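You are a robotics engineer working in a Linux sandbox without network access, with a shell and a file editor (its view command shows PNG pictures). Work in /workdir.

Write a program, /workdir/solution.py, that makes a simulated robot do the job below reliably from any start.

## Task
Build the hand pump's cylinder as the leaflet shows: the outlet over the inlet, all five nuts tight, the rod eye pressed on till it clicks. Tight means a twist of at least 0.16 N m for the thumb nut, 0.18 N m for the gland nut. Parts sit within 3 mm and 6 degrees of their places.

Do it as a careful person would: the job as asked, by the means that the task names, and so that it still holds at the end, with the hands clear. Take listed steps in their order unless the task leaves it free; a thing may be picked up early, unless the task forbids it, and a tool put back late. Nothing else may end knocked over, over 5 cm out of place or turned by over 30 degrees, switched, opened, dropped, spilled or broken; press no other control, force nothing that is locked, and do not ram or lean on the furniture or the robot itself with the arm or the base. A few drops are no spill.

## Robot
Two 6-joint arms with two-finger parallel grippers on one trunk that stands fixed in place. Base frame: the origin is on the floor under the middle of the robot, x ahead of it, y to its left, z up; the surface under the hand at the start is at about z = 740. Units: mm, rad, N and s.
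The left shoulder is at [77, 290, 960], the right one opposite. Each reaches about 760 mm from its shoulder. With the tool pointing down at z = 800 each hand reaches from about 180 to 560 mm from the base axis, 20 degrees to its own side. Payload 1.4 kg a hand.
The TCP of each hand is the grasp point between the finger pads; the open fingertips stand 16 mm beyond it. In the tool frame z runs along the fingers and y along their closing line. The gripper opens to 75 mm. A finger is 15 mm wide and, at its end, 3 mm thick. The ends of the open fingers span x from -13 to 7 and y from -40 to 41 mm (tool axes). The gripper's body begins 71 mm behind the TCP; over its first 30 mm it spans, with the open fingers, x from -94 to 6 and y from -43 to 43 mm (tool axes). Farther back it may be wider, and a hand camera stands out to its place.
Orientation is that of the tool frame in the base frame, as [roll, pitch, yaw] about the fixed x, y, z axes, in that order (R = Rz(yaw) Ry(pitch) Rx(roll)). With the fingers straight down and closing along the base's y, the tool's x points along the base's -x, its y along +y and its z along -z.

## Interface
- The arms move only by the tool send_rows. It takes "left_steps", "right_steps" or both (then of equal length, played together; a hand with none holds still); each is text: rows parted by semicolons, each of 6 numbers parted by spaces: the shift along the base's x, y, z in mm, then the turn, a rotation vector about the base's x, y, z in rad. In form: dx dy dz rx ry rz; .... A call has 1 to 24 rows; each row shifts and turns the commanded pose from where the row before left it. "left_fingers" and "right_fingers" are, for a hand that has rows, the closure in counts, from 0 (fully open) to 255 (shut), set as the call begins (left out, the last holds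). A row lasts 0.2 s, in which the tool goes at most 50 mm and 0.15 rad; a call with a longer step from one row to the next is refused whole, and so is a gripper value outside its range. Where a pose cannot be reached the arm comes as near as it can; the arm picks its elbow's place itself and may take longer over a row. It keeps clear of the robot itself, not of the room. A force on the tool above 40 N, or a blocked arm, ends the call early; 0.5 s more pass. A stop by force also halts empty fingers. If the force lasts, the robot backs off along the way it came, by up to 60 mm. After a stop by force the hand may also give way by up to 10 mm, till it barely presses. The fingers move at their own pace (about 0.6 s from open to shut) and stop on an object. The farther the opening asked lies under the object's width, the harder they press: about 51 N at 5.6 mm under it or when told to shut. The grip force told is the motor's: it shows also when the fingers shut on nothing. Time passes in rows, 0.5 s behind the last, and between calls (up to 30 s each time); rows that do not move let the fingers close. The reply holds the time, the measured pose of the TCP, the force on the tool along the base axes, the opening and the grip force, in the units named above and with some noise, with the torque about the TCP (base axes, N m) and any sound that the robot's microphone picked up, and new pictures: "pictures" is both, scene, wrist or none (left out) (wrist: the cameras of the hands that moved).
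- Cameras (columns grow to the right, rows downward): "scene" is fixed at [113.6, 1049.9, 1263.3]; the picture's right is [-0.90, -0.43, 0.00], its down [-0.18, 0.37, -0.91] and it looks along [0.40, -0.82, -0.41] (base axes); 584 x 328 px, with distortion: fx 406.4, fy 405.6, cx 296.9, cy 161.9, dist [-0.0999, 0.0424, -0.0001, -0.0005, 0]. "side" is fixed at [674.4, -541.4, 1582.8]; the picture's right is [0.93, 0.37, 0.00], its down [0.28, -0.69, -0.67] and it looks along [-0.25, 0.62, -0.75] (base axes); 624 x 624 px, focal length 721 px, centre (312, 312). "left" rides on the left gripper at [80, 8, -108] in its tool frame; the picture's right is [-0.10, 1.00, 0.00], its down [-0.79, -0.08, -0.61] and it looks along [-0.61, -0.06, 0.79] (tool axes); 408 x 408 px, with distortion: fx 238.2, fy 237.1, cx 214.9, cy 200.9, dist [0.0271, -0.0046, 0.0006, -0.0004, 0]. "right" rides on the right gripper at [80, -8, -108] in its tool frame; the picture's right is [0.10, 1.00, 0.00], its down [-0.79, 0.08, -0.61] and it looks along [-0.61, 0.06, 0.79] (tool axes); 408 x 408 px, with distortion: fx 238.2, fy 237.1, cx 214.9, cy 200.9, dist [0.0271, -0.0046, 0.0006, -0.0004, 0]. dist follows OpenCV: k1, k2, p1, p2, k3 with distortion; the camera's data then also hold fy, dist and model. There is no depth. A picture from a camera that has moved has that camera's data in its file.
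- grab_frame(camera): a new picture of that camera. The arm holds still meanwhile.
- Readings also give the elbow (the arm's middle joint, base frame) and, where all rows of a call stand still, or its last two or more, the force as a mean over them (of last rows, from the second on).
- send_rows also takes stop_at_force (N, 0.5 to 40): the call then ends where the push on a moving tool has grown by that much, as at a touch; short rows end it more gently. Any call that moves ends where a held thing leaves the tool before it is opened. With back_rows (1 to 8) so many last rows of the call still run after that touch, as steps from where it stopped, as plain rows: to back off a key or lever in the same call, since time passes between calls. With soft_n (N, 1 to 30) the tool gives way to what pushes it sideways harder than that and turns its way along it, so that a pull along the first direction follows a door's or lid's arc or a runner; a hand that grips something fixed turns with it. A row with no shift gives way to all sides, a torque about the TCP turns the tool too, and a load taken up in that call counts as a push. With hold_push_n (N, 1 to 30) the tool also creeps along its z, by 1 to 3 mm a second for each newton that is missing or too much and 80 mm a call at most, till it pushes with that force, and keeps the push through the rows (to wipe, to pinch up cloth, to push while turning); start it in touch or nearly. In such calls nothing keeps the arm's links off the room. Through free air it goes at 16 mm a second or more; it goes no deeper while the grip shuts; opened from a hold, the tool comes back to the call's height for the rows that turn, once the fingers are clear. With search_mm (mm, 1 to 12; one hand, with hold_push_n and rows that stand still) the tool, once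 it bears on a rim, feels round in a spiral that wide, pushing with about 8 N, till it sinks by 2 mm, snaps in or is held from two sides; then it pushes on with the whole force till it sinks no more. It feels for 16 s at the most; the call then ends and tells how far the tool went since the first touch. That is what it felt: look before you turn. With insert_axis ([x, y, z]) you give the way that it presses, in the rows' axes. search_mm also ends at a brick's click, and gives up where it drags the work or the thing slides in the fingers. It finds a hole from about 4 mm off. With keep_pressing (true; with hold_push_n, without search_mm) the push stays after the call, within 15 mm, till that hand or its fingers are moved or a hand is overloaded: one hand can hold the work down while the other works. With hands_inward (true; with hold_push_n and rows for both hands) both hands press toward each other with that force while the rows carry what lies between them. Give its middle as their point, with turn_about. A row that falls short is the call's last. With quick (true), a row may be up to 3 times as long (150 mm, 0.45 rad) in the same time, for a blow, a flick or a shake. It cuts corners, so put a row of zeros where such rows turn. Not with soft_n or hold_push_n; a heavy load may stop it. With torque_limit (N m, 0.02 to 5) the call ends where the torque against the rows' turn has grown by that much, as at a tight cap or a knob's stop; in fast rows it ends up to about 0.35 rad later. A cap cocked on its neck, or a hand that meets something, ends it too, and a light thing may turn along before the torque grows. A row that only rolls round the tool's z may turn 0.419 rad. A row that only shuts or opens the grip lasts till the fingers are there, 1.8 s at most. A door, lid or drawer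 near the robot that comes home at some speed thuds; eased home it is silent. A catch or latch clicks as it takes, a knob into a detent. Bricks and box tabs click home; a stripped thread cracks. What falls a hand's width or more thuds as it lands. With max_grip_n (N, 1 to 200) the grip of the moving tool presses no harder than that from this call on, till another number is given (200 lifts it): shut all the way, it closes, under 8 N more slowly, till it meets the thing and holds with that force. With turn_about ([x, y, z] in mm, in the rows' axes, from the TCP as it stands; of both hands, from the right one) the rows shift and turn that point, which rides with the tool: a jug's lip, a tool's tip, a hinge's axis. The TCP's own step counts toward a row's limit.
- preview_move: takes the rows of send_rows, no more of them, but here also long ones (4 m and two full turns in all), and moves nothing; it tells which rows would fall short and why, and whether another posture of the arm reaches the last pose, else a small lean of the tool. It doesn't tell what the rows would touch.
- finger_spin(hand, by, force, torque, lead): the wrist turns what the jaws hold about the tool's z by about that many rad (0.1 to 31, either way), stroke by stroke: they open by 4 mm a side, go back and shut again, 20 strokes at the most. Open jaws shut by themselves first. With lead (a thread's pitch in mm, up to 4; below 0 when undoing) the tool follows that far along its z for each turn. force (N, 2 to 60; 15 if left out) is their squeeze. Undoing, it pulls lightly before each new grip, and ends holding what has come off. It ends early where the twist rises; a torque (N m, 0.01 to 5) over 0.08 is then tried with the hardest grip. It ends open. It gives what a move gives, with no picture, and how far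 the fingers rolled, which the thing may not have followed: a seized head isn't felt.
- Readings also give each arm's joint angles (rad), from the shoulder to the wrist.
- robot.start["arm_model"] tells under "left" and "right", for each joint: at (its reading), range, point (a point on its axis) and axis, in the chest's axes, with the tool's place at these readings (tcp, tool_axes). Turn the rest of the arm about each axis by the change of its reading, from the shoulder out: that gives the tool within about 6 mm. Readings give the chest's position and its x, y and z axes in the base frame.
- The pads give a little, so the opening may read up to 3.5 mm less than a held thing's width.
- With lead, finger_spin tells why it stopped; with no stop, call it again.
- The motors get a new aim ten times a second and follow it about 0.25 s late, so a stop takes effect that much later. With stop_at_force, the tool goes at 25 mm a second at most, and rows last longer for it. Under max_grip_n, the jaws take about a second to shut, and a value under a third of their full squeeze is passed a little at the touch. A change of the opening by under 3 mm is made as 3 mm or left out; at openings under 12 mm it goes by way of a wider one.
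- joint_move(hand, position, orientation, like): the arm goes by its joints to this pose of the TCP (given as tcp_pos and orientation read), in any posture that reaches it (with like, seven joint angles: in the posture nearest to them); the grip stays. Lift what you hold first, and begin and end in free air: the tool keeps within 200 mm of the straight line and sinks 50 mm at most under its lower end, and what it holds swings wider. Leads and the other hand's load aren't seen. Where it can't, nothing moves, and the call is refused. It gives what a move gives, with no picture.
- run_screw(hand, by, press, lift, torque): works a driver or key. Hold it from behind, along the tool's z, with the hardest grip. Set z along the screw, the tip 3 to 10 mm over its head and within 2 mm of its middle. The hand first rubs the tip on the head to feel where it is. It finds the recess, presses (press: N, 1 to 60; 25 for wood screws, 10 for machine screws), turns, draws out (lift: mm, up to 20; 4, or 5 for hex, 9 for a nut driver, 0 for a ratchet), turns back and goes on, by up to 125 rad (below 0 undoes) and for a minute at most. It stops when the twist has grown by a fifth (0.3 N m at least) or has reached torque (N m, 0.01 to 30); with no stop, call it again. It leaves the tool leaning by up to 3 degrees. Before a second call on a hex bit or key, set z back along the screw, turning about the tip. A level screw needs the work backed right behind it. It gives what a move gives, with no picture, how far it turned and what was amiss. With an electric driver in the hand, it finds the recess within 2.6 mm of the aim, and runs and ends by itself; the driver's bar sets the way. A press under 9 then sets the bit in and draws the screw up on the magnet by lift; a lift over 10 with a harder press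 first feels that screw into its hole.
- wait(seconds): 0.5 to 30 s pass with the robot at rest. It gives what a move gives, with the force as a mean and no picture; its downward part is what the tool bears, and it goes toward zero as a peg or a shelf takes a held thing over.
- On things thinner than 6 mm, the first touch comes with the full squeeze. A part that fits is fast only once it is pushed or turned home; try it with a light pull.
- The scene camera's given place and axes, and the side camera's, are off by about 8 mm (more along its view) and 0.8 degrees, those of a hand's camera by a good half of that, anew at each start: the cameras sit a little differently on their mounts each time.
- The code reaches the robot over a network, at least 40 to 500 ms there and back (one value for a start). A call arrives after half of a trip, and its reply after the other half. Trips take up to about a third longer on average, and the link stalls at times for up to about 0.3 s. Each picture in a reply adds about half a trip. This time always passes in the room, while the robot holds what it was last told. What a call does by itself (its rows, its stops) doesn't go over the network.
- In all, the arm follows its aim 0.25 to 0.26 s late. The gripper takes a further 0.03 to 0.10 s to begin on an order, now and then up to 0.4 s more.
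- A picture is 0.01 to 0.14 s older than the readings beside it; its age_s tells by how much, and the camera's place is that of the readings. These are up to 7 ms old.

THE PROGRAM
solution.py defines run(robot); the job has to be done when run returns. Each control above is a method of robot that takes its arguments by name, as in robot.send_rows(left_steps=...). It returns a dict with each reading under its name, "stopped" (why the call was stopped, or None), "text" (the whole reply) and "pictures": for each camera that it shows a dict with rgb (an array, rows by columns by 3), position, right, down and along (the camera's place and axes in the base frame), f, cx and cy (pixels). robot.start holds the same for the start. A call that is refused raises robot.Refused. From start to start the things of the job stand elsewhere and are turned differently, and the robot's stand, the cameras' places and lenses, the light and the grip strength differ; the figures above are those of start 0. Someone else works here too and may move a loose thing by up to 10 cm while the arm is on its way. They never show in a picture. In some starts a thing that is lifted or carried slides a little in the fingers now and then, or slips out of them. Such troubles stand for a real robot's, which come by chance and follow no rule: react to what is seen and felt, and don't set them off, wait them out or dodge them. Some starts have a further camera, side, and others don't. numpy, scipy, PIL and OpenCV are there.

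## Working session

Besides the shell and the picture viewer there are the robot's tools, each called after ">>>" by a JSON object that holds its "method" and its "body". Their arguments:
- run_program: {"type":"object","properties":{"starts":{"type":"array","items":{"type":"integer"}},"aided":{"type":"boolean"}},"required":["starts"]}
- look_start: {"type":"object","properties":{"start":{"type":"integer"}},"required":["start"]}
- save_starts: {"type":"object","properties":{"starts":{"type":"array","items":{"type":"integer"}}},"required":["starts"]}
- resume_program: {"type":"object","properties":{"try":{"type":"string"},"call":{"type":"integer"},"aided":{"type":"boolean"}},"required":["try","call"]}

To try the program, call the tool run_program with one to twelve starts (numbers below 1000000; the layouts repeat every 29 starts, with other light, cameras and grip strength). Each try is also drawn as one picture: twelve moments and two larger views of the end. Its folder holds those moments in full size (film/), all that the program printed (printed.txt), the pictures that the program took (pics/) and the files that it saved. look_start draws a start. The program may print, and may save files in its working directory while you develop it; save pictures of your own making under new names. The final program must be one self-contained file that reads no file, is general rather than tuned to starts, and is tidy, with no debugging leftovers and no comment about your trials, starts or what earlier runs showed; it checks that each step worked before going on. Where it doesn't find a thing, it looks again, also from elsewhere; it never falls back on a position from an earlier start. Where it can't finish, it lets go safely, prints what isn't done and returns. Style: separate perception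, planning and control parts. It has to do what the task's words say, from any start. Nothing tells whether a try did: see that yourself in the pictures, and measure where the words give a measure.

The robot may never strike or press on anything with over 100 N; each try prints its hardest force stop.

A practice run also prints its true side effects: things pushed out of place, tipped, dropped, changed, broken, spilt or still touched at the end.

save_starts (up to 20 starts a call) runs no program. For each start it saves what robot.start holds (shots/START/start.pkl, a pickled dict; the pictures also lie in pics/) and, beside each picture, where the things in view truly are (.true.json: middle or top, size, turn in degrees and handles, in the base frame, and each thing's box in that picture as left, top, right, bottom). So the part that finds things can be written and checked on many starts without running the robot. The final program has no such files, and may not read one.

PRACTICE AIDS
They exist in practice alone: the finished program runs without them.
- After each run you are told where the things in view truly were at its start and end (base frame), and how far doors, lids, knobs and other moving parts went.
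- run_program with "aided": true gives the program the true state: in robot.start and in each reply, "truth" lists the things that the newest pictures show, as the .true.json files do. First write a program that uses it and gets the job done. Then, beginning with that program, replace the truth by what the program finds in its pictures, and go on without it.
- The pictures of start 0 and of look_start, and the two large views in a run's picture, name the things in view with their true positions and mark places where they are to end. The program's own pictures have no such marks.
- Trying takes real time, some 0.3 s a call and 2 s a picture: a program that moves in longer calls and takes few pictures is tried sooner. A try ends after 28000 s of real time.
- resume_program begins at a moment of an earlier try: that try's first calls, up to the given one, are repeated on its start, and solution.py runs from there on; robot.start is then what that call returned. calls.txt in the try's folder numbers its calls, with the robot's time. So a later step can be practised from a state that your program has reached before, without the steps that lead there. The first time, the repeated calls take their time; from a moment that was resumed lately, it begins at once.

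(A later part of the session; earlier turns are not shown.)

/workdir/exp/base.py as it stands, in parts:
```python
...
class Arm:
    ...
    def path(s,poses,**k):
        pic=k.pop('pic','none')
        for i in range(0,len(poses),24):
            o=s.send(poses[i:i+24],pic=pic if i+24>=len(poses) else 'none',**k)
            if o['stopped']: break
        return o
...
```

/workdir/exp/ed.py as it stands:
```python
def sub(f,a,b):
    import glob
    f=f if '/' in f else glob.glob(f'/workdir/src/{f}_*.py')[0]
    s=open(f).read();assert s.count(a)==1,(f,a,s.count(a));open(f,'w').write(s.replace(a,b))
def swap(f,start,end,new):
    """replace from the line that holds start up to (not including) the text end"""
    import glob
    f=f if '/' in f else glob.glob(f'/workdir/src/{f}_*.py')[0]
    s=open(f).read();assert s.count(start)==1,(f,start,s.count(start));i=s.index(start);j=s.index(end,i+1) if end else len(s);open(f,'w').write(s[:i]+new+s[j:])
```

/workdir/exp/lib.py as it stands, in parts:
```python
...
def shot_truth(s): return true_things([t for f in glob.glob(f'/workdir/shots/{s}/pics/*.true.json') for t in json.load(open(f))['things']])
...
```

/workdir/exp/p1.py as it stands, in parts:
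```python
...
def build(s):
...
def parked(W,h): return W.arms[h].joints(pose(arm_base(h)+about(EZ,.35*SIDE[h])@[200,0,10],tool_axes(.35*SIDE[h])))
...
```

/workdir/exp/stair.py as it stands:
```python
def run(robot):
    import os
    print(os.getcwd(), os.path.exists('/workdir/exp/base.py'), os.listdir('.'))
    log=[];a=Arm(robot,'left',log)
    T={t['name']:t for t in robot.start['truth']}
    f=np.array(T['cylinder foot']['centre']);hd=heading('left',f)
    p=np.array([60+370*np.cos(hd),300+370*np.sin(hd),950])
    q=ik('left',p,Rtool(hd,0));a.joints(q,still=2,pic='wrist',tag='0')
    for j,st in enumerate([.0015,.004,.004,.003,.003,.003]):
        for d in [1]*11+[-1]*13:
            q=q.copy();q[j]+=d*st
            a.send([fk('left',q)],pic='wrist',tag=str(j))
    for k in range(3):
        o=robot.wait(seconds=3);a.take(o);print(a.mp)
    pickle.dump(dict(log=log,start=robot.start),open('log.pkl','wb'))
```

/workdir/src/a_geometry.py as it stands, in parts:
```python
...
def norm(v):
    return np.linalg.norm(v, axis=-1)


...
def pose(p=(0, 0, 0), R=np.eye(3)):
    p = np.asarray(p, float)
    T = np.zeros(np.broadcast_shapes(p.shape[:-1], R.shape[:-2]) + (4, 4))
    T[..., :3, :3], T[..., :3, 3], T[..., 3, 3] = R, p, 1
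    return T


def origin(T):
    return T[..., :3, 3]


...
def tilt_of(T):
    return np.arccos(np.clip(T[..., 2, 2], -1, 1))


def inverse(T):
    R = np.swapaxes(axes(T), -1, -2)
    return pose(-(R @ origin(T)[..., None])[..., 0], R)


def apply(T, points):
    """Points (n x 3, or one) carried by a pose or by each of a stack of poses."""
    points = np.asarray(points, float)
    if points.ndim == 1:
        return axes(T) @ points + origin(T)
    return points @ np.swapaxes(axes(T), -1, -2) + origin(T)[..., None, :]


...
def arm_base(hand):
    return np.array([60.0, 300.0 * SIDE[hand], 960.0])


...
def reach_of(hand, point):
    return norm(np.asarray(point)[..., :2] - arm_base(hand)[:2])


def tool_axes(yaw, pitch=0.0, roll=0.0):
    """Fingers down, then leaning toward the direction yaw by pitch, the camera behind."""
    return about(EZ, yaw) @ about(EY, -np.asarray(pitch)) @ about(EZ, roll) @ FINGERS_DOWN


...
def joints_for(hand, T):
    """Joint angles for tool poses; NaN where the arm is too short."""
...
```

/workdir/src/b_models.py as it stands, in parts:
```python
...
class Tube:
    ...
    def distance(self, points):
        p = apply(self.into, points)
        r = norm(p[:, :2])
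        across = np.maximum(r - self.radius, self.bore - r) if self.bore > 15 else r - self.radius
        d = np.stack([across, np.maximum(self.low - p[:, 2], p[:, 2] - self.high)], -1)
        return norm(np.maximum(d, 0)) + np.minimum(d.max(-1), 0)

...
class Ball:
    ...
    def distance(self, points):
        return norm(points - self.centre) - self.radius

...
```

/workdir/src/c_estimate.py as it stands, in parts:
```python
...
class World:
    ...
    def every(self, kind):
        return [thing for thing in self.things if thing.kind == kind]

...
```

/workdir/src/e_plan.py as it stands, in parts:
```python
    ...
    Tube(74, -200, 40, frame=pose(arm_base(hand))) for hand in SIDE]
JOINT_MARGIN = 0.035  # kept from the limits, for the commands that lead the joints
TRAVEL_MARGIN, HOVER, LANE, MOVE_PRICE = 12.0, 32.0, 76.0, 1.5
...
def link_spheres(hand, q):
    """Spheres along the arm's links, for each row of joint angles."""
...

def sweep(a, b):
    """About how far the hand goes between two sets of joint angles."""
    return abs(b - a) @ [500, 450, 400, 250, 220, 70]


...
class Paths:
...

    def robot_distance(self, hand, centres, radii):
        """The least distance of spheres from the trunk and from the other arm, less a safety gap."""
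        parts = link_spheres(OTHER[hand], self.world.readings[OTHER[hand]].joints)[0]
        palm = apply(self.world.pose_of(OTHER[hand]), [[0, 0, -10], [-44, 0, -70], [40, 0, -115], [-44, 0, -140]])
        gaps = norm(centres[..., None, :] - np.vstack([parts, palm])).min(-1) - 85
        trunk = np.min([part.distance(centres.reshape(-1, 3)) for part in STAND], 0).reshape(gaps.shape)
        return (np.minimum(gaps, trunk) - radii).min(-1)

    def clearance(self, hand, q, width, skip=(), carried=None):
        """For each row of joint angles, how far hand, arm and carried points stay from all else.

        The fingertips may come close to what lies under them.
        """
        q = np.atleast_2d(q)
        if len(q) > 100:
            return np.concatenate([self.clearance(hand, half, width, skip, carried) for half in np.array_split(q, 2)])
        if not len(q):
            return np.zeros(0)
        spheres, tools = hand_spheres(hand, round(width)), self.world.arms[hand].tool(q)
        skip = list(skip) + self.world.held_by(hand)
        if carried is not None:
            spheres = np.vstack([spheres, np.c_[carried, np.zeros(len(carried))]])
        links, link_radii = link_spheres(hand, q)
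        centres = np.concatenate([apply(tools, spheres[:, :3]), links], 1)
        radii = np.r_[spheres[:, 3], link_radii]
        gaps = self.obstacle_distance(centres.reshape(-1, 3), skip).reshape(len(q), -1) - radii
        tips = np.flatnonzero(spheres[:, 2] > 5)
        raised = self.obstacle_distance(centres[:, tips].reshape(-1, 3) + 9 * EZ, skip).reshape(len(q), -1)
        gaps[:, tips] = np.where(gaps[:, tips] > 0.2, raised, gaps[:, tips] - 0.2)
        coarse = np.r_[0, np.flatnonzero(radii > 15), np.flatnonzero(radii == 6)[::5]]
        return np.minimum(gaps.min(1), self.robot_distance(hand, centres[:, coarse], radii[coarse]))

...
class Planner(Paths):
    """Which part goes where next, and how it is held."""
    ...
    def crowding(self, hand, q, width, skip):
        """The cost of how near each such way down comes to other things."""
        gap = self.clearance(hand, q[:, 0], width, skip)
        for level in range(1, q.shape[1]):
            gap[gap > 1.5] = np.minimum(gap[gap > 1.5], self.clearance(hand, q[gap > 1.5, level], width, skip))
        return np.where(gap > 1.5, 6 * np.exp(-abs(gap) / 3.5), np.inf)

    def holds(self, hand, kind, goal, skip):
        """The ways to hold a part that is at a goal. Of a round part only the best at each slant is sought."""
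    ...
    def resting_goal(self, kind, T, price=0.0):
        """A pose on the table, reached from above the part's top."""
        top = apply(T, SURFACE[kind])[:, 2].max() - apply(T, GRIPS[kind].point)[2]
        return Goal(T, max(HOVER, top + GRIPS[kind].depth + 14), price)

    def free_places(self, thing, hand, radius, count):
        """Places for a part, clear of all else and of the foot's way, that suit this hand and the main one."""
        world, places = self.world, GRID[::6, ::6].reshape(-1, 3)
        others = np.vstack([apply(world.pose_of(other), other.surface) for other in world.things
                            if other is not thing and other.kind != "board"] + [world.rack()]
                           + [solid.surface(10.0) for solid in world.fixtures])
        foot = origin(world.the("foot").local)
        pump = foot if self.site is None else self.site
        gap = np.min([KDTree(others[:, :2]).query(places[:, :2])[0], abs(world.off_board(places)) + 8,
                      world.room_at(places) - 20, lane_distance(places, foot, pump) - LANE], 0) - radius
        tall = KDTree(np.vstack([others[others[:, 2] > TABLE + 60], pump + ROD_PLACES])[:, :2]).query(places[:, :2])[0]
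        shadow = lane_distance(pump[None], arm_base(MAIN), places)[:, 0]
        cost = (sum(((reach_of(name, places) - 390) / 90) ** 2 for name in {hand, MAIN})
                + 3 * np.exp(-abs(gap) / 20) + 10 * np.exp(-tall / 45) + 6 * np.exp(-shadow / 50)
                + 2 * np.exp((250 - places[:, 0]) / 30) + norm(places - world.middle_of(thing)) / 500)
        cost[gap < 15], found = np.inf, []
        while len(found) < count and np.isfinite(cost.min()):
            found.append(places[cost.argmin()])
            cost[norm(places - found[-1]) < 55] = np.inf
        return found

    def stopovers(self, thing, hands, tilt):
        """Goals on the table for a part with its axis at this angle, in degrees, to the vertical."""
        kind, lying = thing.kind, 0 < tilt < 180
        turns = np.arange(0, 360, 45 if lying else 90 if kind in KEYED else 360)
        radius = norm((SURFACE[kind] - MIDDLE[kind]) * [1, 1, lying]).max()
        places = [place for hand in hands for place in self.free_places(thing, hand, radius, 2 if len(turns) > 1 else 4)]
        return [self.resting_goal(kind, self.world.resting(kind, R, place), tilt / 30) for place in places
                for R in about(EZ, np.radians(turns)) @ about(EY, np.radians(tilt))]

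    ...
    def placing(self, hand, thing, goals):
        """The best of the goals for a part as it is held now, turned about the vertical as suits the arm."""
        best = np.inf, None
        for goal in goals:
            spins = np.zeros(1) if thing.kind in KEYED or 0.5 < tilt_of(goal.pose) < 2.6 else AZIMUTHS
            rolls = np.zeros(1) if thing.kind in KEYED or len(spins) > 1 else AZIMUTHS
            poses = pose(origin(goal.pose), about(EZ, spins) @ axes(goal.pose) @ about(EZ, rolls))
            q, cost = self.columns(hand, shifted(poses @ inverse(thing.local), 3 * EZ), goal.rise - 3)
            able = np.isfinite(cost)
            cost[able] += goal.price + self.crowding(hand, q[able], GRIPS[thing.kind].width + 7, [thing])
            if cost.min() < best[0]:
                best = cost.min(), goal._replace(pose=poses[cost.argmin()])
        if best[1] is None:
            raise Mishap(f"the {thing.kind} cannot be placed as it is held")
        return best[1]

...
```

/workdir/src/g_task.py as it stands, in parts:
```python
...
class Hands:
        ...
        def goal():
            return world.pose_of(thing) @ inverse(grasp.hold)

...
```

```bash
cd /workdir && python3 - <<'EOF'
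import sys;sys.path.insert(0,'/workdir/exp')
from ed import *
swap('e','    def robot_distance','    def clearance','')
sub('e','def sweep(a, b):','''def robot_distance(hand, centres, radii):
    """The least distance of spheres from the trunk and from the other arm, which is parked."""
    links = link_spheres(OTHER[hand], joints_for(OTHER[hand], PARK[OTHER[hand]]))[0]
    palm = apply(PARK[OTHER[hand]], [[0, 0, -10], [-44, 0, -70], [40, 0, -115], [-44, 0, -140]])
    gaps = norm(centres[..., None, :] - np.vstack([links, palm])).min(-1) - 85
    trunk = np.min([part.distance(centres.reshape(-1, 3)) for part in STAND], 0).reshape(gaps.shape)
    return (np.minimum(gaps, trunk) - radii).min(-1)


def sweep(a, b):''')
sub('e','self.robot_distance(','robot_distance(')
sub('e','JOINT_MARGIN = ','PARK = {hand: pose(arm_base(hand) + [188, 69 * side, 10], tool_axes(0.35 * side)) for hand, side in SIDE.items()}\nJOINT_MARGIN = ')
EOF
export OMP_NUM_THREADS=1 OPENBLAS_NUM_THREADS=1; time python3 exp/p1.py
```

```text
< truncated: earlier output is in /tmp/bash_jobs.1000/50297e45b770/stdout >
hnu:R20L10 thnu:R10L0 thnu:L10 thnu:R30L10 glse:L10 glnu:L30 bu:L10 ey:L50(4)L10 n=18 35s
5 site r343 h-0.3 room71 d296 aside: pi:L10 tow30/0.0 | o:L20 base:R0L10z130 ba:L45L20 pi:L30 di:R0L10 he:L20 thnu:R10L10 thnu:R10L10 thnu:L0 thnu:L0 glse:R0L10 glnu:R20L10 bu:L20 ey:L-10 n=22 45s
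6 site r296 h0.3 room114 d295 aside: glnu:L0 thnu:L0 he:L0 tow10/0.1 | o:L0 base:L-10z135 ba:L30 pi:L20 di:L38 he:L10 thnu:L10 thnu:L38L0 thnu:L0 thnu:L0 glse:L10 glnu:L10 bu:L10 ey: !!no way to move the eye r=618!! n=17 48s
7 site r328 h-0.4 room110 d182 aside: he:L0 tow20/0.0 | o:L38 base:R20L10z130 ba:L20 pi:L30 di:R10L10 he:L10 thnu:L10 thnu:R38L0 thnu:L10 thnu:R30L0 glse:L30 glnu:L30 bu:L30 ey:R-90L50(4)L10 n=21 54s
8 site r329 h-0.3 room163 d103 aside: glnu:L0 tow10/0.0 | o:L0 base:R20L10z130 ba:L20 pi:L20 di:L38 he:L-10 thnu:L10 thnu:L30 thnu:L0 thnu:L30 glse:L10 glnu:L10 bu:R50L10 ey:R-90L50(3)L10 n=19 67s
9 site r329 h-0.1 room172 d79 aside: glnu:L38 tow10/0.1 | o:L30 base:L10z125 ba:L20 pi:L30 di:L20 he:L10 thnu:L0 thnu:L-10 thnu:L50L0 thnu:R30L10 glse:L10 glnu:L10 bu:L10 ey:L-70L50(3)L10 n=19 47s
10 site r331 h-0.5 room84 d293 aside: thnu:L10 he:L0 tow30/0.0 | o:R10L0 base:R0L10z130 ba:L30 pi:L30 di:R0L10 he:L10 thnu:L10 thnu:L30 thnu:R20L0 thnu:R0L0 glse:R0L10 glnu:R20L10 bu:L20 ey:R90L50(4)L10 n=25 61s
11 site r331 h-0.5 room229 d95 aside: tow10/0.2 | o:L20 base:R20L10z120 ba:L20 pi:L20 di:R30L10 he:L10 thnu:R0L10 thnu:L38 thnu:L30 thnu:L20 glse:L20 glnu:R0L10 bu:R10L10 ey: !!no way to move the eye r=625!! n=18 52s
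13 site r329 h-0.2 room128 d125 aside: pi:L10 tow10/0.1 | o:L20 base:L10z125 ba:L20 pi:L30 di:L30 he:L10 thnu:R45L10 thnu:L20 thnu:L45L0 thnu:R0L0 glse:L10 glnu:L10 bu:L30 ey: !!no way to move the eye r=597!! n=17 25s
12 site r331 h-0.6 room98 d147 aside: thnu:L0 tow10/0.2 | o:R30L10 base:L30L10z120 ba:L20 pi:L20 di:L38 he:L10 thnu: !!no way to move the thumb nut r=601!! thnu:L10 thnu:R38L10 thnu:L0 glse:L20 glnu:L20 bu:L20 ey:L50L10 n=18 43s
14 site r329 h-0.4 room107 d172 aside: glnu:L0 tow20/0.0 | o:L20 base:R20L10z130 ba:L30 pi:L30 di:R20L10 he:L10 thnu:R30L10 thnu:R0L0 thnu:L0 thnu:R38L0 glse:L30 glnu:L10 bu:L0 ey:R135(4)L50(3)L10 n=22 52s
15 site r354 h-0.6 room52 d202 aside: thnu:L0 ey:L90 glnu:L45 tow20/0.1 | o:L45 base:R10L10z130 ba:L80L20 pi:L30 di:L38 he:L30 thnu:L30 thnu:R10L10 thnu:L10 thnu:R10L0 glse:L20 glnu:L10 bu:R0L10 ey:L90L50(4)L10 n=24 62s
16 site r329 h-0.4 room108 d168 aside: thnu:L0 thnu:L0 tow10/0.0 | o:R45L0 base:R20L10z120 ba:L38L20 pi:L30 di:R30L10 he:L10 thnu:L0 thnu:L0 thnu:L10 thnu: !!no way to move the thumb nut r=688!! glse:L30 glnu:L20 bu:L38L10 ey:R90L50(4)L10 n=22 64s
17 site r344 h-0.6 room71 d256 aside: he:L10 tow30/0.0 | o:R30L0 base:R0L10z130 ba:L20 pi:L45 di:R0L10 he:L10 thnu:R0L10 thnu:L20 thnu:R0L10 thnu:L10 glse:L30 glnu: !!no way to move the gland nut r=400!! bu:R-30L10 ey:R110L50(4)L10 n=22 54s
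18 site r344 h-0.5 room73 d173 aside: ba:L10 tow20/0.2 | o:L45 base:R10L10z130 ba:L20 pi:L30 di:L30 he:L30 thnu:R0L10 thnu:L-10 thnu:L10 thnu:L30 glse:L10 glnu:L10 bu:R-10L10 ey:R-57R50L10 n=20 41s
19 site r307 h-0.5 room109 d203 aside: he:L10 tow20/0.0 | o:L20 base:R20L10z120 ba:L20 pi:L20 di:R20L10 he:L-10 thnu:R38L10 thnu:L0 thnu:R10L0 thnu:R0L0 glse:L30 glnu:L20 bu:L30 ey: !!no way to move the eye r=579!! n=19 41s
20 site r329 h-0.4 room82 d186 aside: thnu:L0 thnu:L45 pi:L20 tow20/0.0 | o:L20 base:R20L10z130 ba:L38L20 pi:L30 di:R10L10 he:L-10 thnu:L10 thnu:L0 thnu: !!no way to move the thumb nut r=501!! thnu:R0L0 glse:L30 glnu:R30L10 bu:R50L10 ey:R-90L50(4)L10 n=24 45s
21 site r332 h-0.7 room186 d81 aside: tow10/0.0 | o:L10 base:L38L10z120 ba:L20 pi:L20 di:R30L10 he:L10 thnu:R0L10 thnu:R20L10 thnu:L30 thnu:R0L10 glse:L30 glnu:L10 bu:R0L10 ey:L-70R50(3)L10 n=22 49s
22 site r346 h-0.0 room83 d404 aside: bu:L0 thnu:R10 he:L0 pi:L20 tow30/0.1 | o:R0L10 base:R10L10z130 ba:L50L20 pi:L30 di:R10L10 he:L10 thnu:L10 thnu:R0L10 thnu:R20L0 thnu:L20 glse:R0L10 glnu:L10 bu:L10 ey:R50L10 n=26 51s
Still running in the background as job /tmp/bash_jobs.1000/50297e45b770 (pid 2259).
```

```bash
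sleep 150; cd /workdir; head -5 /tmp/bash_jobs.1000/50297e45b770/stdout; tail -6 /tmp/bash_jobs.1000/50297e45b770/stdout; python3 - <<'EOF'
import sys;sys.path.insert(0,'/workdir/exp')
from lib import *
for s in range(29):
    T=shot_truth(s);B=[P for k,P,t in T if k=='board'][0]
    print(s,[(k,t['tilt'],int(t['yaw']),'r',int(min(reach_of(h,origin(P)) for h in SIDE)),'off',int((abs(apply(inverse(B),origin(P))[:2])-[115,95]).max())) for k,P,t in T if t['tilt']>5 and k!='ball' and (t['tilt']!=90 or k!='eye' or min(reach_of(h,origin(P)) for h in SIDE)>540)],end='; ')
EOF
```

```text
0 site r325 h-0.3 room121 d143 aside: tow10/0.0 | o:L38 base:R20L10z130 ba:L20 pi:L45 di:L38 he:L-10 thnu:L10 thnu:L30 thnu:R0L0 thnu:L-10 glse:L20 glnu:R0L10 bu:R45L10 ey:R90R50(3)L10 n=20 47s
1 site r351 h-0.6 room52 d194 aside: he:L0 tow20/0.2 | o:L45 base:R0L10z130 ba:L38L20 pi:L50 di:L38 he:L10 thnu:R0L10 thnu:R0L10 thnu:R0L0 thnu:L0 glse:L20 glnu:R0L10 bu:L10 ey: !!no way to move the eye r=229!! n=20 48s
2 site r329 h0.2 room159 d158 aside: thnu:L0 he:L10 tow10/0.0 | o:L10 base:L0z135 ba:L20 pi:L30 di:L30 he:L10 thnu:R0(3)L10 thnu:L10 thnu:L0 thnu:L0 glse:L10 glnu:L10 bu:L-10 ey:R-57L50(3)L10 n=19 41s
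3 site r331 h-0.5 room95 d207 aside: he:L0 tow20/0.0 | o:R0L0 base:R10L10z130 ba:R70L20 pi:L30 di:R10L10 he:L10 thnu:R10L10 thnu:R0L0 thnu:R38L10 thnu:L10 glse:L30 glnu:L20 bu:R45L10 ey: !!no way to move the eye r=319!! n=22 54s
4 site r330 h-0.2 room161 d86 aside: tow10/0.1 | o:L20 base:L10z125 ba:L20 pi:L30 di:L30 he:L10 thnu:R20L10 thnu:R10L0 thnu:L10 thnu:R30L10 glse:L10 glnu:L30 bu:L10 ey:L50(4)L10 n=18 35s
23 site r339 h-0.3 room174 d111 aside: thnu:R45 tow10/0.0 | o:R38L10 base:R20L10z130 ba:L20 pi:L30 di:L38 he:L10 thnu:L10 thnu:L-10 thnu:L0 thnu:L0 glse:L10 glnu:R10L10 bu: !!no way to move the buffer r=717!! ey: !!no way to move the eye r=645!! n=16 46s
24 site r358 h-0.4 room45 d225 aside: tow30/0.0 | o:L50 base:R10L10z130 ba:L20 pi:L30 di:R10L10 he:L50L10 thnu:R0L10 thnu:R0L10 thnu:R0L0 thnu:R30L10 glse:R10L10 glnu:R0L10 bu:R30L10 ey:R-70L50(4)L10 n=26 60s
25 site r342 h-0.2 room74 d230 aside: he:L0 tow20/0.0 | o:R20L0 base:R10L10z130 ba:L20 pi:L45 di:R10L10 he:L-10 thnu:R30L10 thnu:L10 thnu:L-10 thnu:R10L0 glse:L30 glnu:L30 bu:L10 ey:R-90L50(3)L10 n=22 67s
26  | o:L10 base:L10z125 ba:L20 pi:L20 di:L10 he:L10 thnu:L0 thnu:L30 thnu:L0 thnu:L-10 glse:L10 glnu:L10 bu:L-10 ey:L-10 n=14 33s
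28 site r313 h-0.5 room99 d149 aside: tow10/0.2 | o:L45 base:L0z100 ba:L20 pi:L20 di:L30 he:L10 thnu:L10 thnu:L20 thnu:L30 thnu:L38 glse:L10 glnu:R20L10 bu:R0L10 ey:R135L-90L50(3)L10 n=19 35s
27 site r323 h-0.5 room87 d195 aside: bu:L0 tow20/0.0 | o:L10 base:R10L10z130 ba:L20 pi:L50 di:R10L10 he:L10 thnu:R20L10 thnu:L30 thnu:L20 thnu:L10 glse:L30 glnu:R0L10 bu:L10 ey:R50(3)L10 n=20 48s
0 []; 1 []; 2 [('thumb nut', 50, -120, 'r', 652, 'off', 9), ('gland nut', 30, -155, 'r', 413, 'off', 12), ('eye', 90, -74, 'r', 598, 'off', 21)]; 3 []; 4 []; 5 [('eye', 62, -175, 'r', 277, 'off', 10)]; 6 [('eye', 90, 178, 'r', 624, 'off', 102)]; 7 []; 8 []; 9 []; 10 []; 11 [('eye', 90, -139, 'r', 616, 'off', 39)]; 12 [('thumb nut', 43, 129, 'r', 599, 'off', 13)]; 13 [('eye', 90, 1, 'r', 602, 'off', 40)]; 14 [('buffer', 46, 71, 'r', 351, 'off', 6), ('eye', 99, 140, 'r', 572, 'off', 21)]; 15 []; 16 []; 17 [('buffer', 44, -178, 'r', 273, 'off', 7), ('gland nut', 180, -41, 'r', 400, 'off', 29)]; 18 [('buffer', 48, -158, 'r', 368, 'off', 7), ('eye', 90, -109, 'r', 557, 'off', 79)]; 19 [('eye', 90, -170, 'r', 577, 'off', 22)]; 20 [('thumb nut', 180, 71, 'r', 500, 'off', 28)]; 21 [('eye', 90, -121, 'r', 542, 'off', 13)]; 22 []; 23 [('eye', 90, -172, 'r', 649, 'off', 89)]; 24 []; 25 []; 26 [('eye', 57, -85, 'r', 347, 'off', 6)]; 27 []; 28 [('eye', 90, 93, 'r', 664, 'off', 79)]; 
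```

```bash
cd /workdir && python3 - <<'EOF'
import sys;sys.path.insert(0,'/workdir/exp')
from ed import *
sub('e','def free_places(self, thing, hand, radius, count):','def free_places(self, thing, hand, radius, count, reach=390):')
sub('e','((reach_of(name, places) - 390) / 90)','((reach_of(name, places) - reach) / 90)')
sub('e','''        places = [place for hand in hands for place in self.free_places(thing, hand, radius, 2 if len(turns) > 1 else 4)]
''','''        places = [place for hand in hands for reach in ((440, 520) if tilt else (390,))
                  for place in self.free_places(thing, hand, radius, 1 if lying else 2 if kind in KEYED else 4, reach)]
''')
sub('e','''            cost[able] += goal.price + self.crowding(hand, q[able], GRIPS[thing.kind].width + 7, [thing])
''','''            cost[able] += goal.price + np.maximum(*(self.crowding(hand, q[able], GRIPS[thing.kind].width + spare, [thing])
                                                    for spare in (-2, 7)))
''')
EOF
cat > /tmp/t.py <<'EOF'
import sys;sys.path.insert(0,'/workdir/exp')
from p1 import *
for s,k in((17,'gland nut'),(20,'thumb nut'),(1,'eye'),(3,'eye')):
    W=build(s);P=Planner(W);th=max(W.every(k),key=lambda t:tilt_of(t.local))
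    for h in SIDE:
        c=P.holds(h,k,P.resting_goal(k,th.local),[th]).cost.min(1);print(s,k,h,{int(np.degrees(a).round()):round(x,1) for a,x in zip(SLANTS,c) if x<99})
W=build(0);P=Planner(W);W.things=[W.the('board')];W.fixtures=[]
for r in range(300,700,50):
    c=P.holds('left','gland nut',P.resting_goal('gland nut',pose([60+r,300,740])),[]).cost.min(1);print(r,{int(np.degrees(a).round()):float(round(x,1)) for a,x in zip(SLANTS,c) if x<99})
EOF
python3 /tmp/t.py;export OMP_NUM_THREADS=1 OPENBLAS_NUM_THREADS=1;python3 exp/p1.py 17 20
```

```text
17 gland nut left {}
17 gland nut right {}
20 thumb nut left {}
20 thumb nut right {}
1 eye left {}
1 eye right {}
3 eye left {}
3 eye right {}
300 {0: 0.2, 10: 0.2, -10: 0.2, 20: 0.3, -20: 0.4, 30: 0.4, -30: 1.1, 38: 0.5, 45: 1.0, 50: 1.2}
350 {0: 0.2, 10: 0.2, -10: 0.2, 20: 0.3, -20: 0.6, 30: 0.3, -30: 1.2, 38: 0.4, 45: 0.5, 50: 0.7}
400 {0: 0.2, 10: 0.2, -10: 0.3, 20: 0.3, -20: 0.8, 30: 0.3, -30: 1.3, 38: 0.4, 45: 0.5, 50: 0.6}
450 {0: 0.2, 10: 0.2, -10: 0.5, 20: 0.3, -20: 0.8, 30: 0.3, -30: 1.4, 38: 0.4, 45: 0.5, 50: 0.6}
500 {0: 0.5, 10: 0.2, -10: 0.6, 20: 0.3, -20: 0.9, 30: 0.3, -30: 1.5, 38: 0.4, 45: 0.5, 50: 0.6}
550 {-10: 1.3, 20: 0.3, -20: 1.1, 30: 0.3, -30: 1.5, 38: 0.4, 45: 0.5, 50: 0.6}
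600 {30: 0.4, 38: 0.4, 45: 0.5, 50: 0.6}
650 {45: 0.5, 50: 0.6}
20 site r329 h-0.4 room82 d186 aside: thnu:L0 thnu:L45 pi:L20 tow20/0.0 | o:L20 base:R20L10z120 ba:L38L20 pi:L30 di:R10L10 he:L-10 thnu:L10 thnu:L0 thnu: !!no way to move the thumb nut r=501!! thnu:R0L0 glse:L30 glnu:R30L10 bu:R50L10 ey:R-90R50(4)L10 n=24 47s
17 site r344 h-0.6 room71 d256 aside: he:L10 tow30/0.0 | o:R30L0 base:R0L10z120 ba:L20 pi:L45 di:R0L10 he:L10 thnu:R0L10 thnu:L20 thnu:R0L10 thnu:L10 glse:L30 glnu: !!no way to move the gland nut r=400!! bu:R-30L10 ey:R110R50(3)L10 n=22 53s
```

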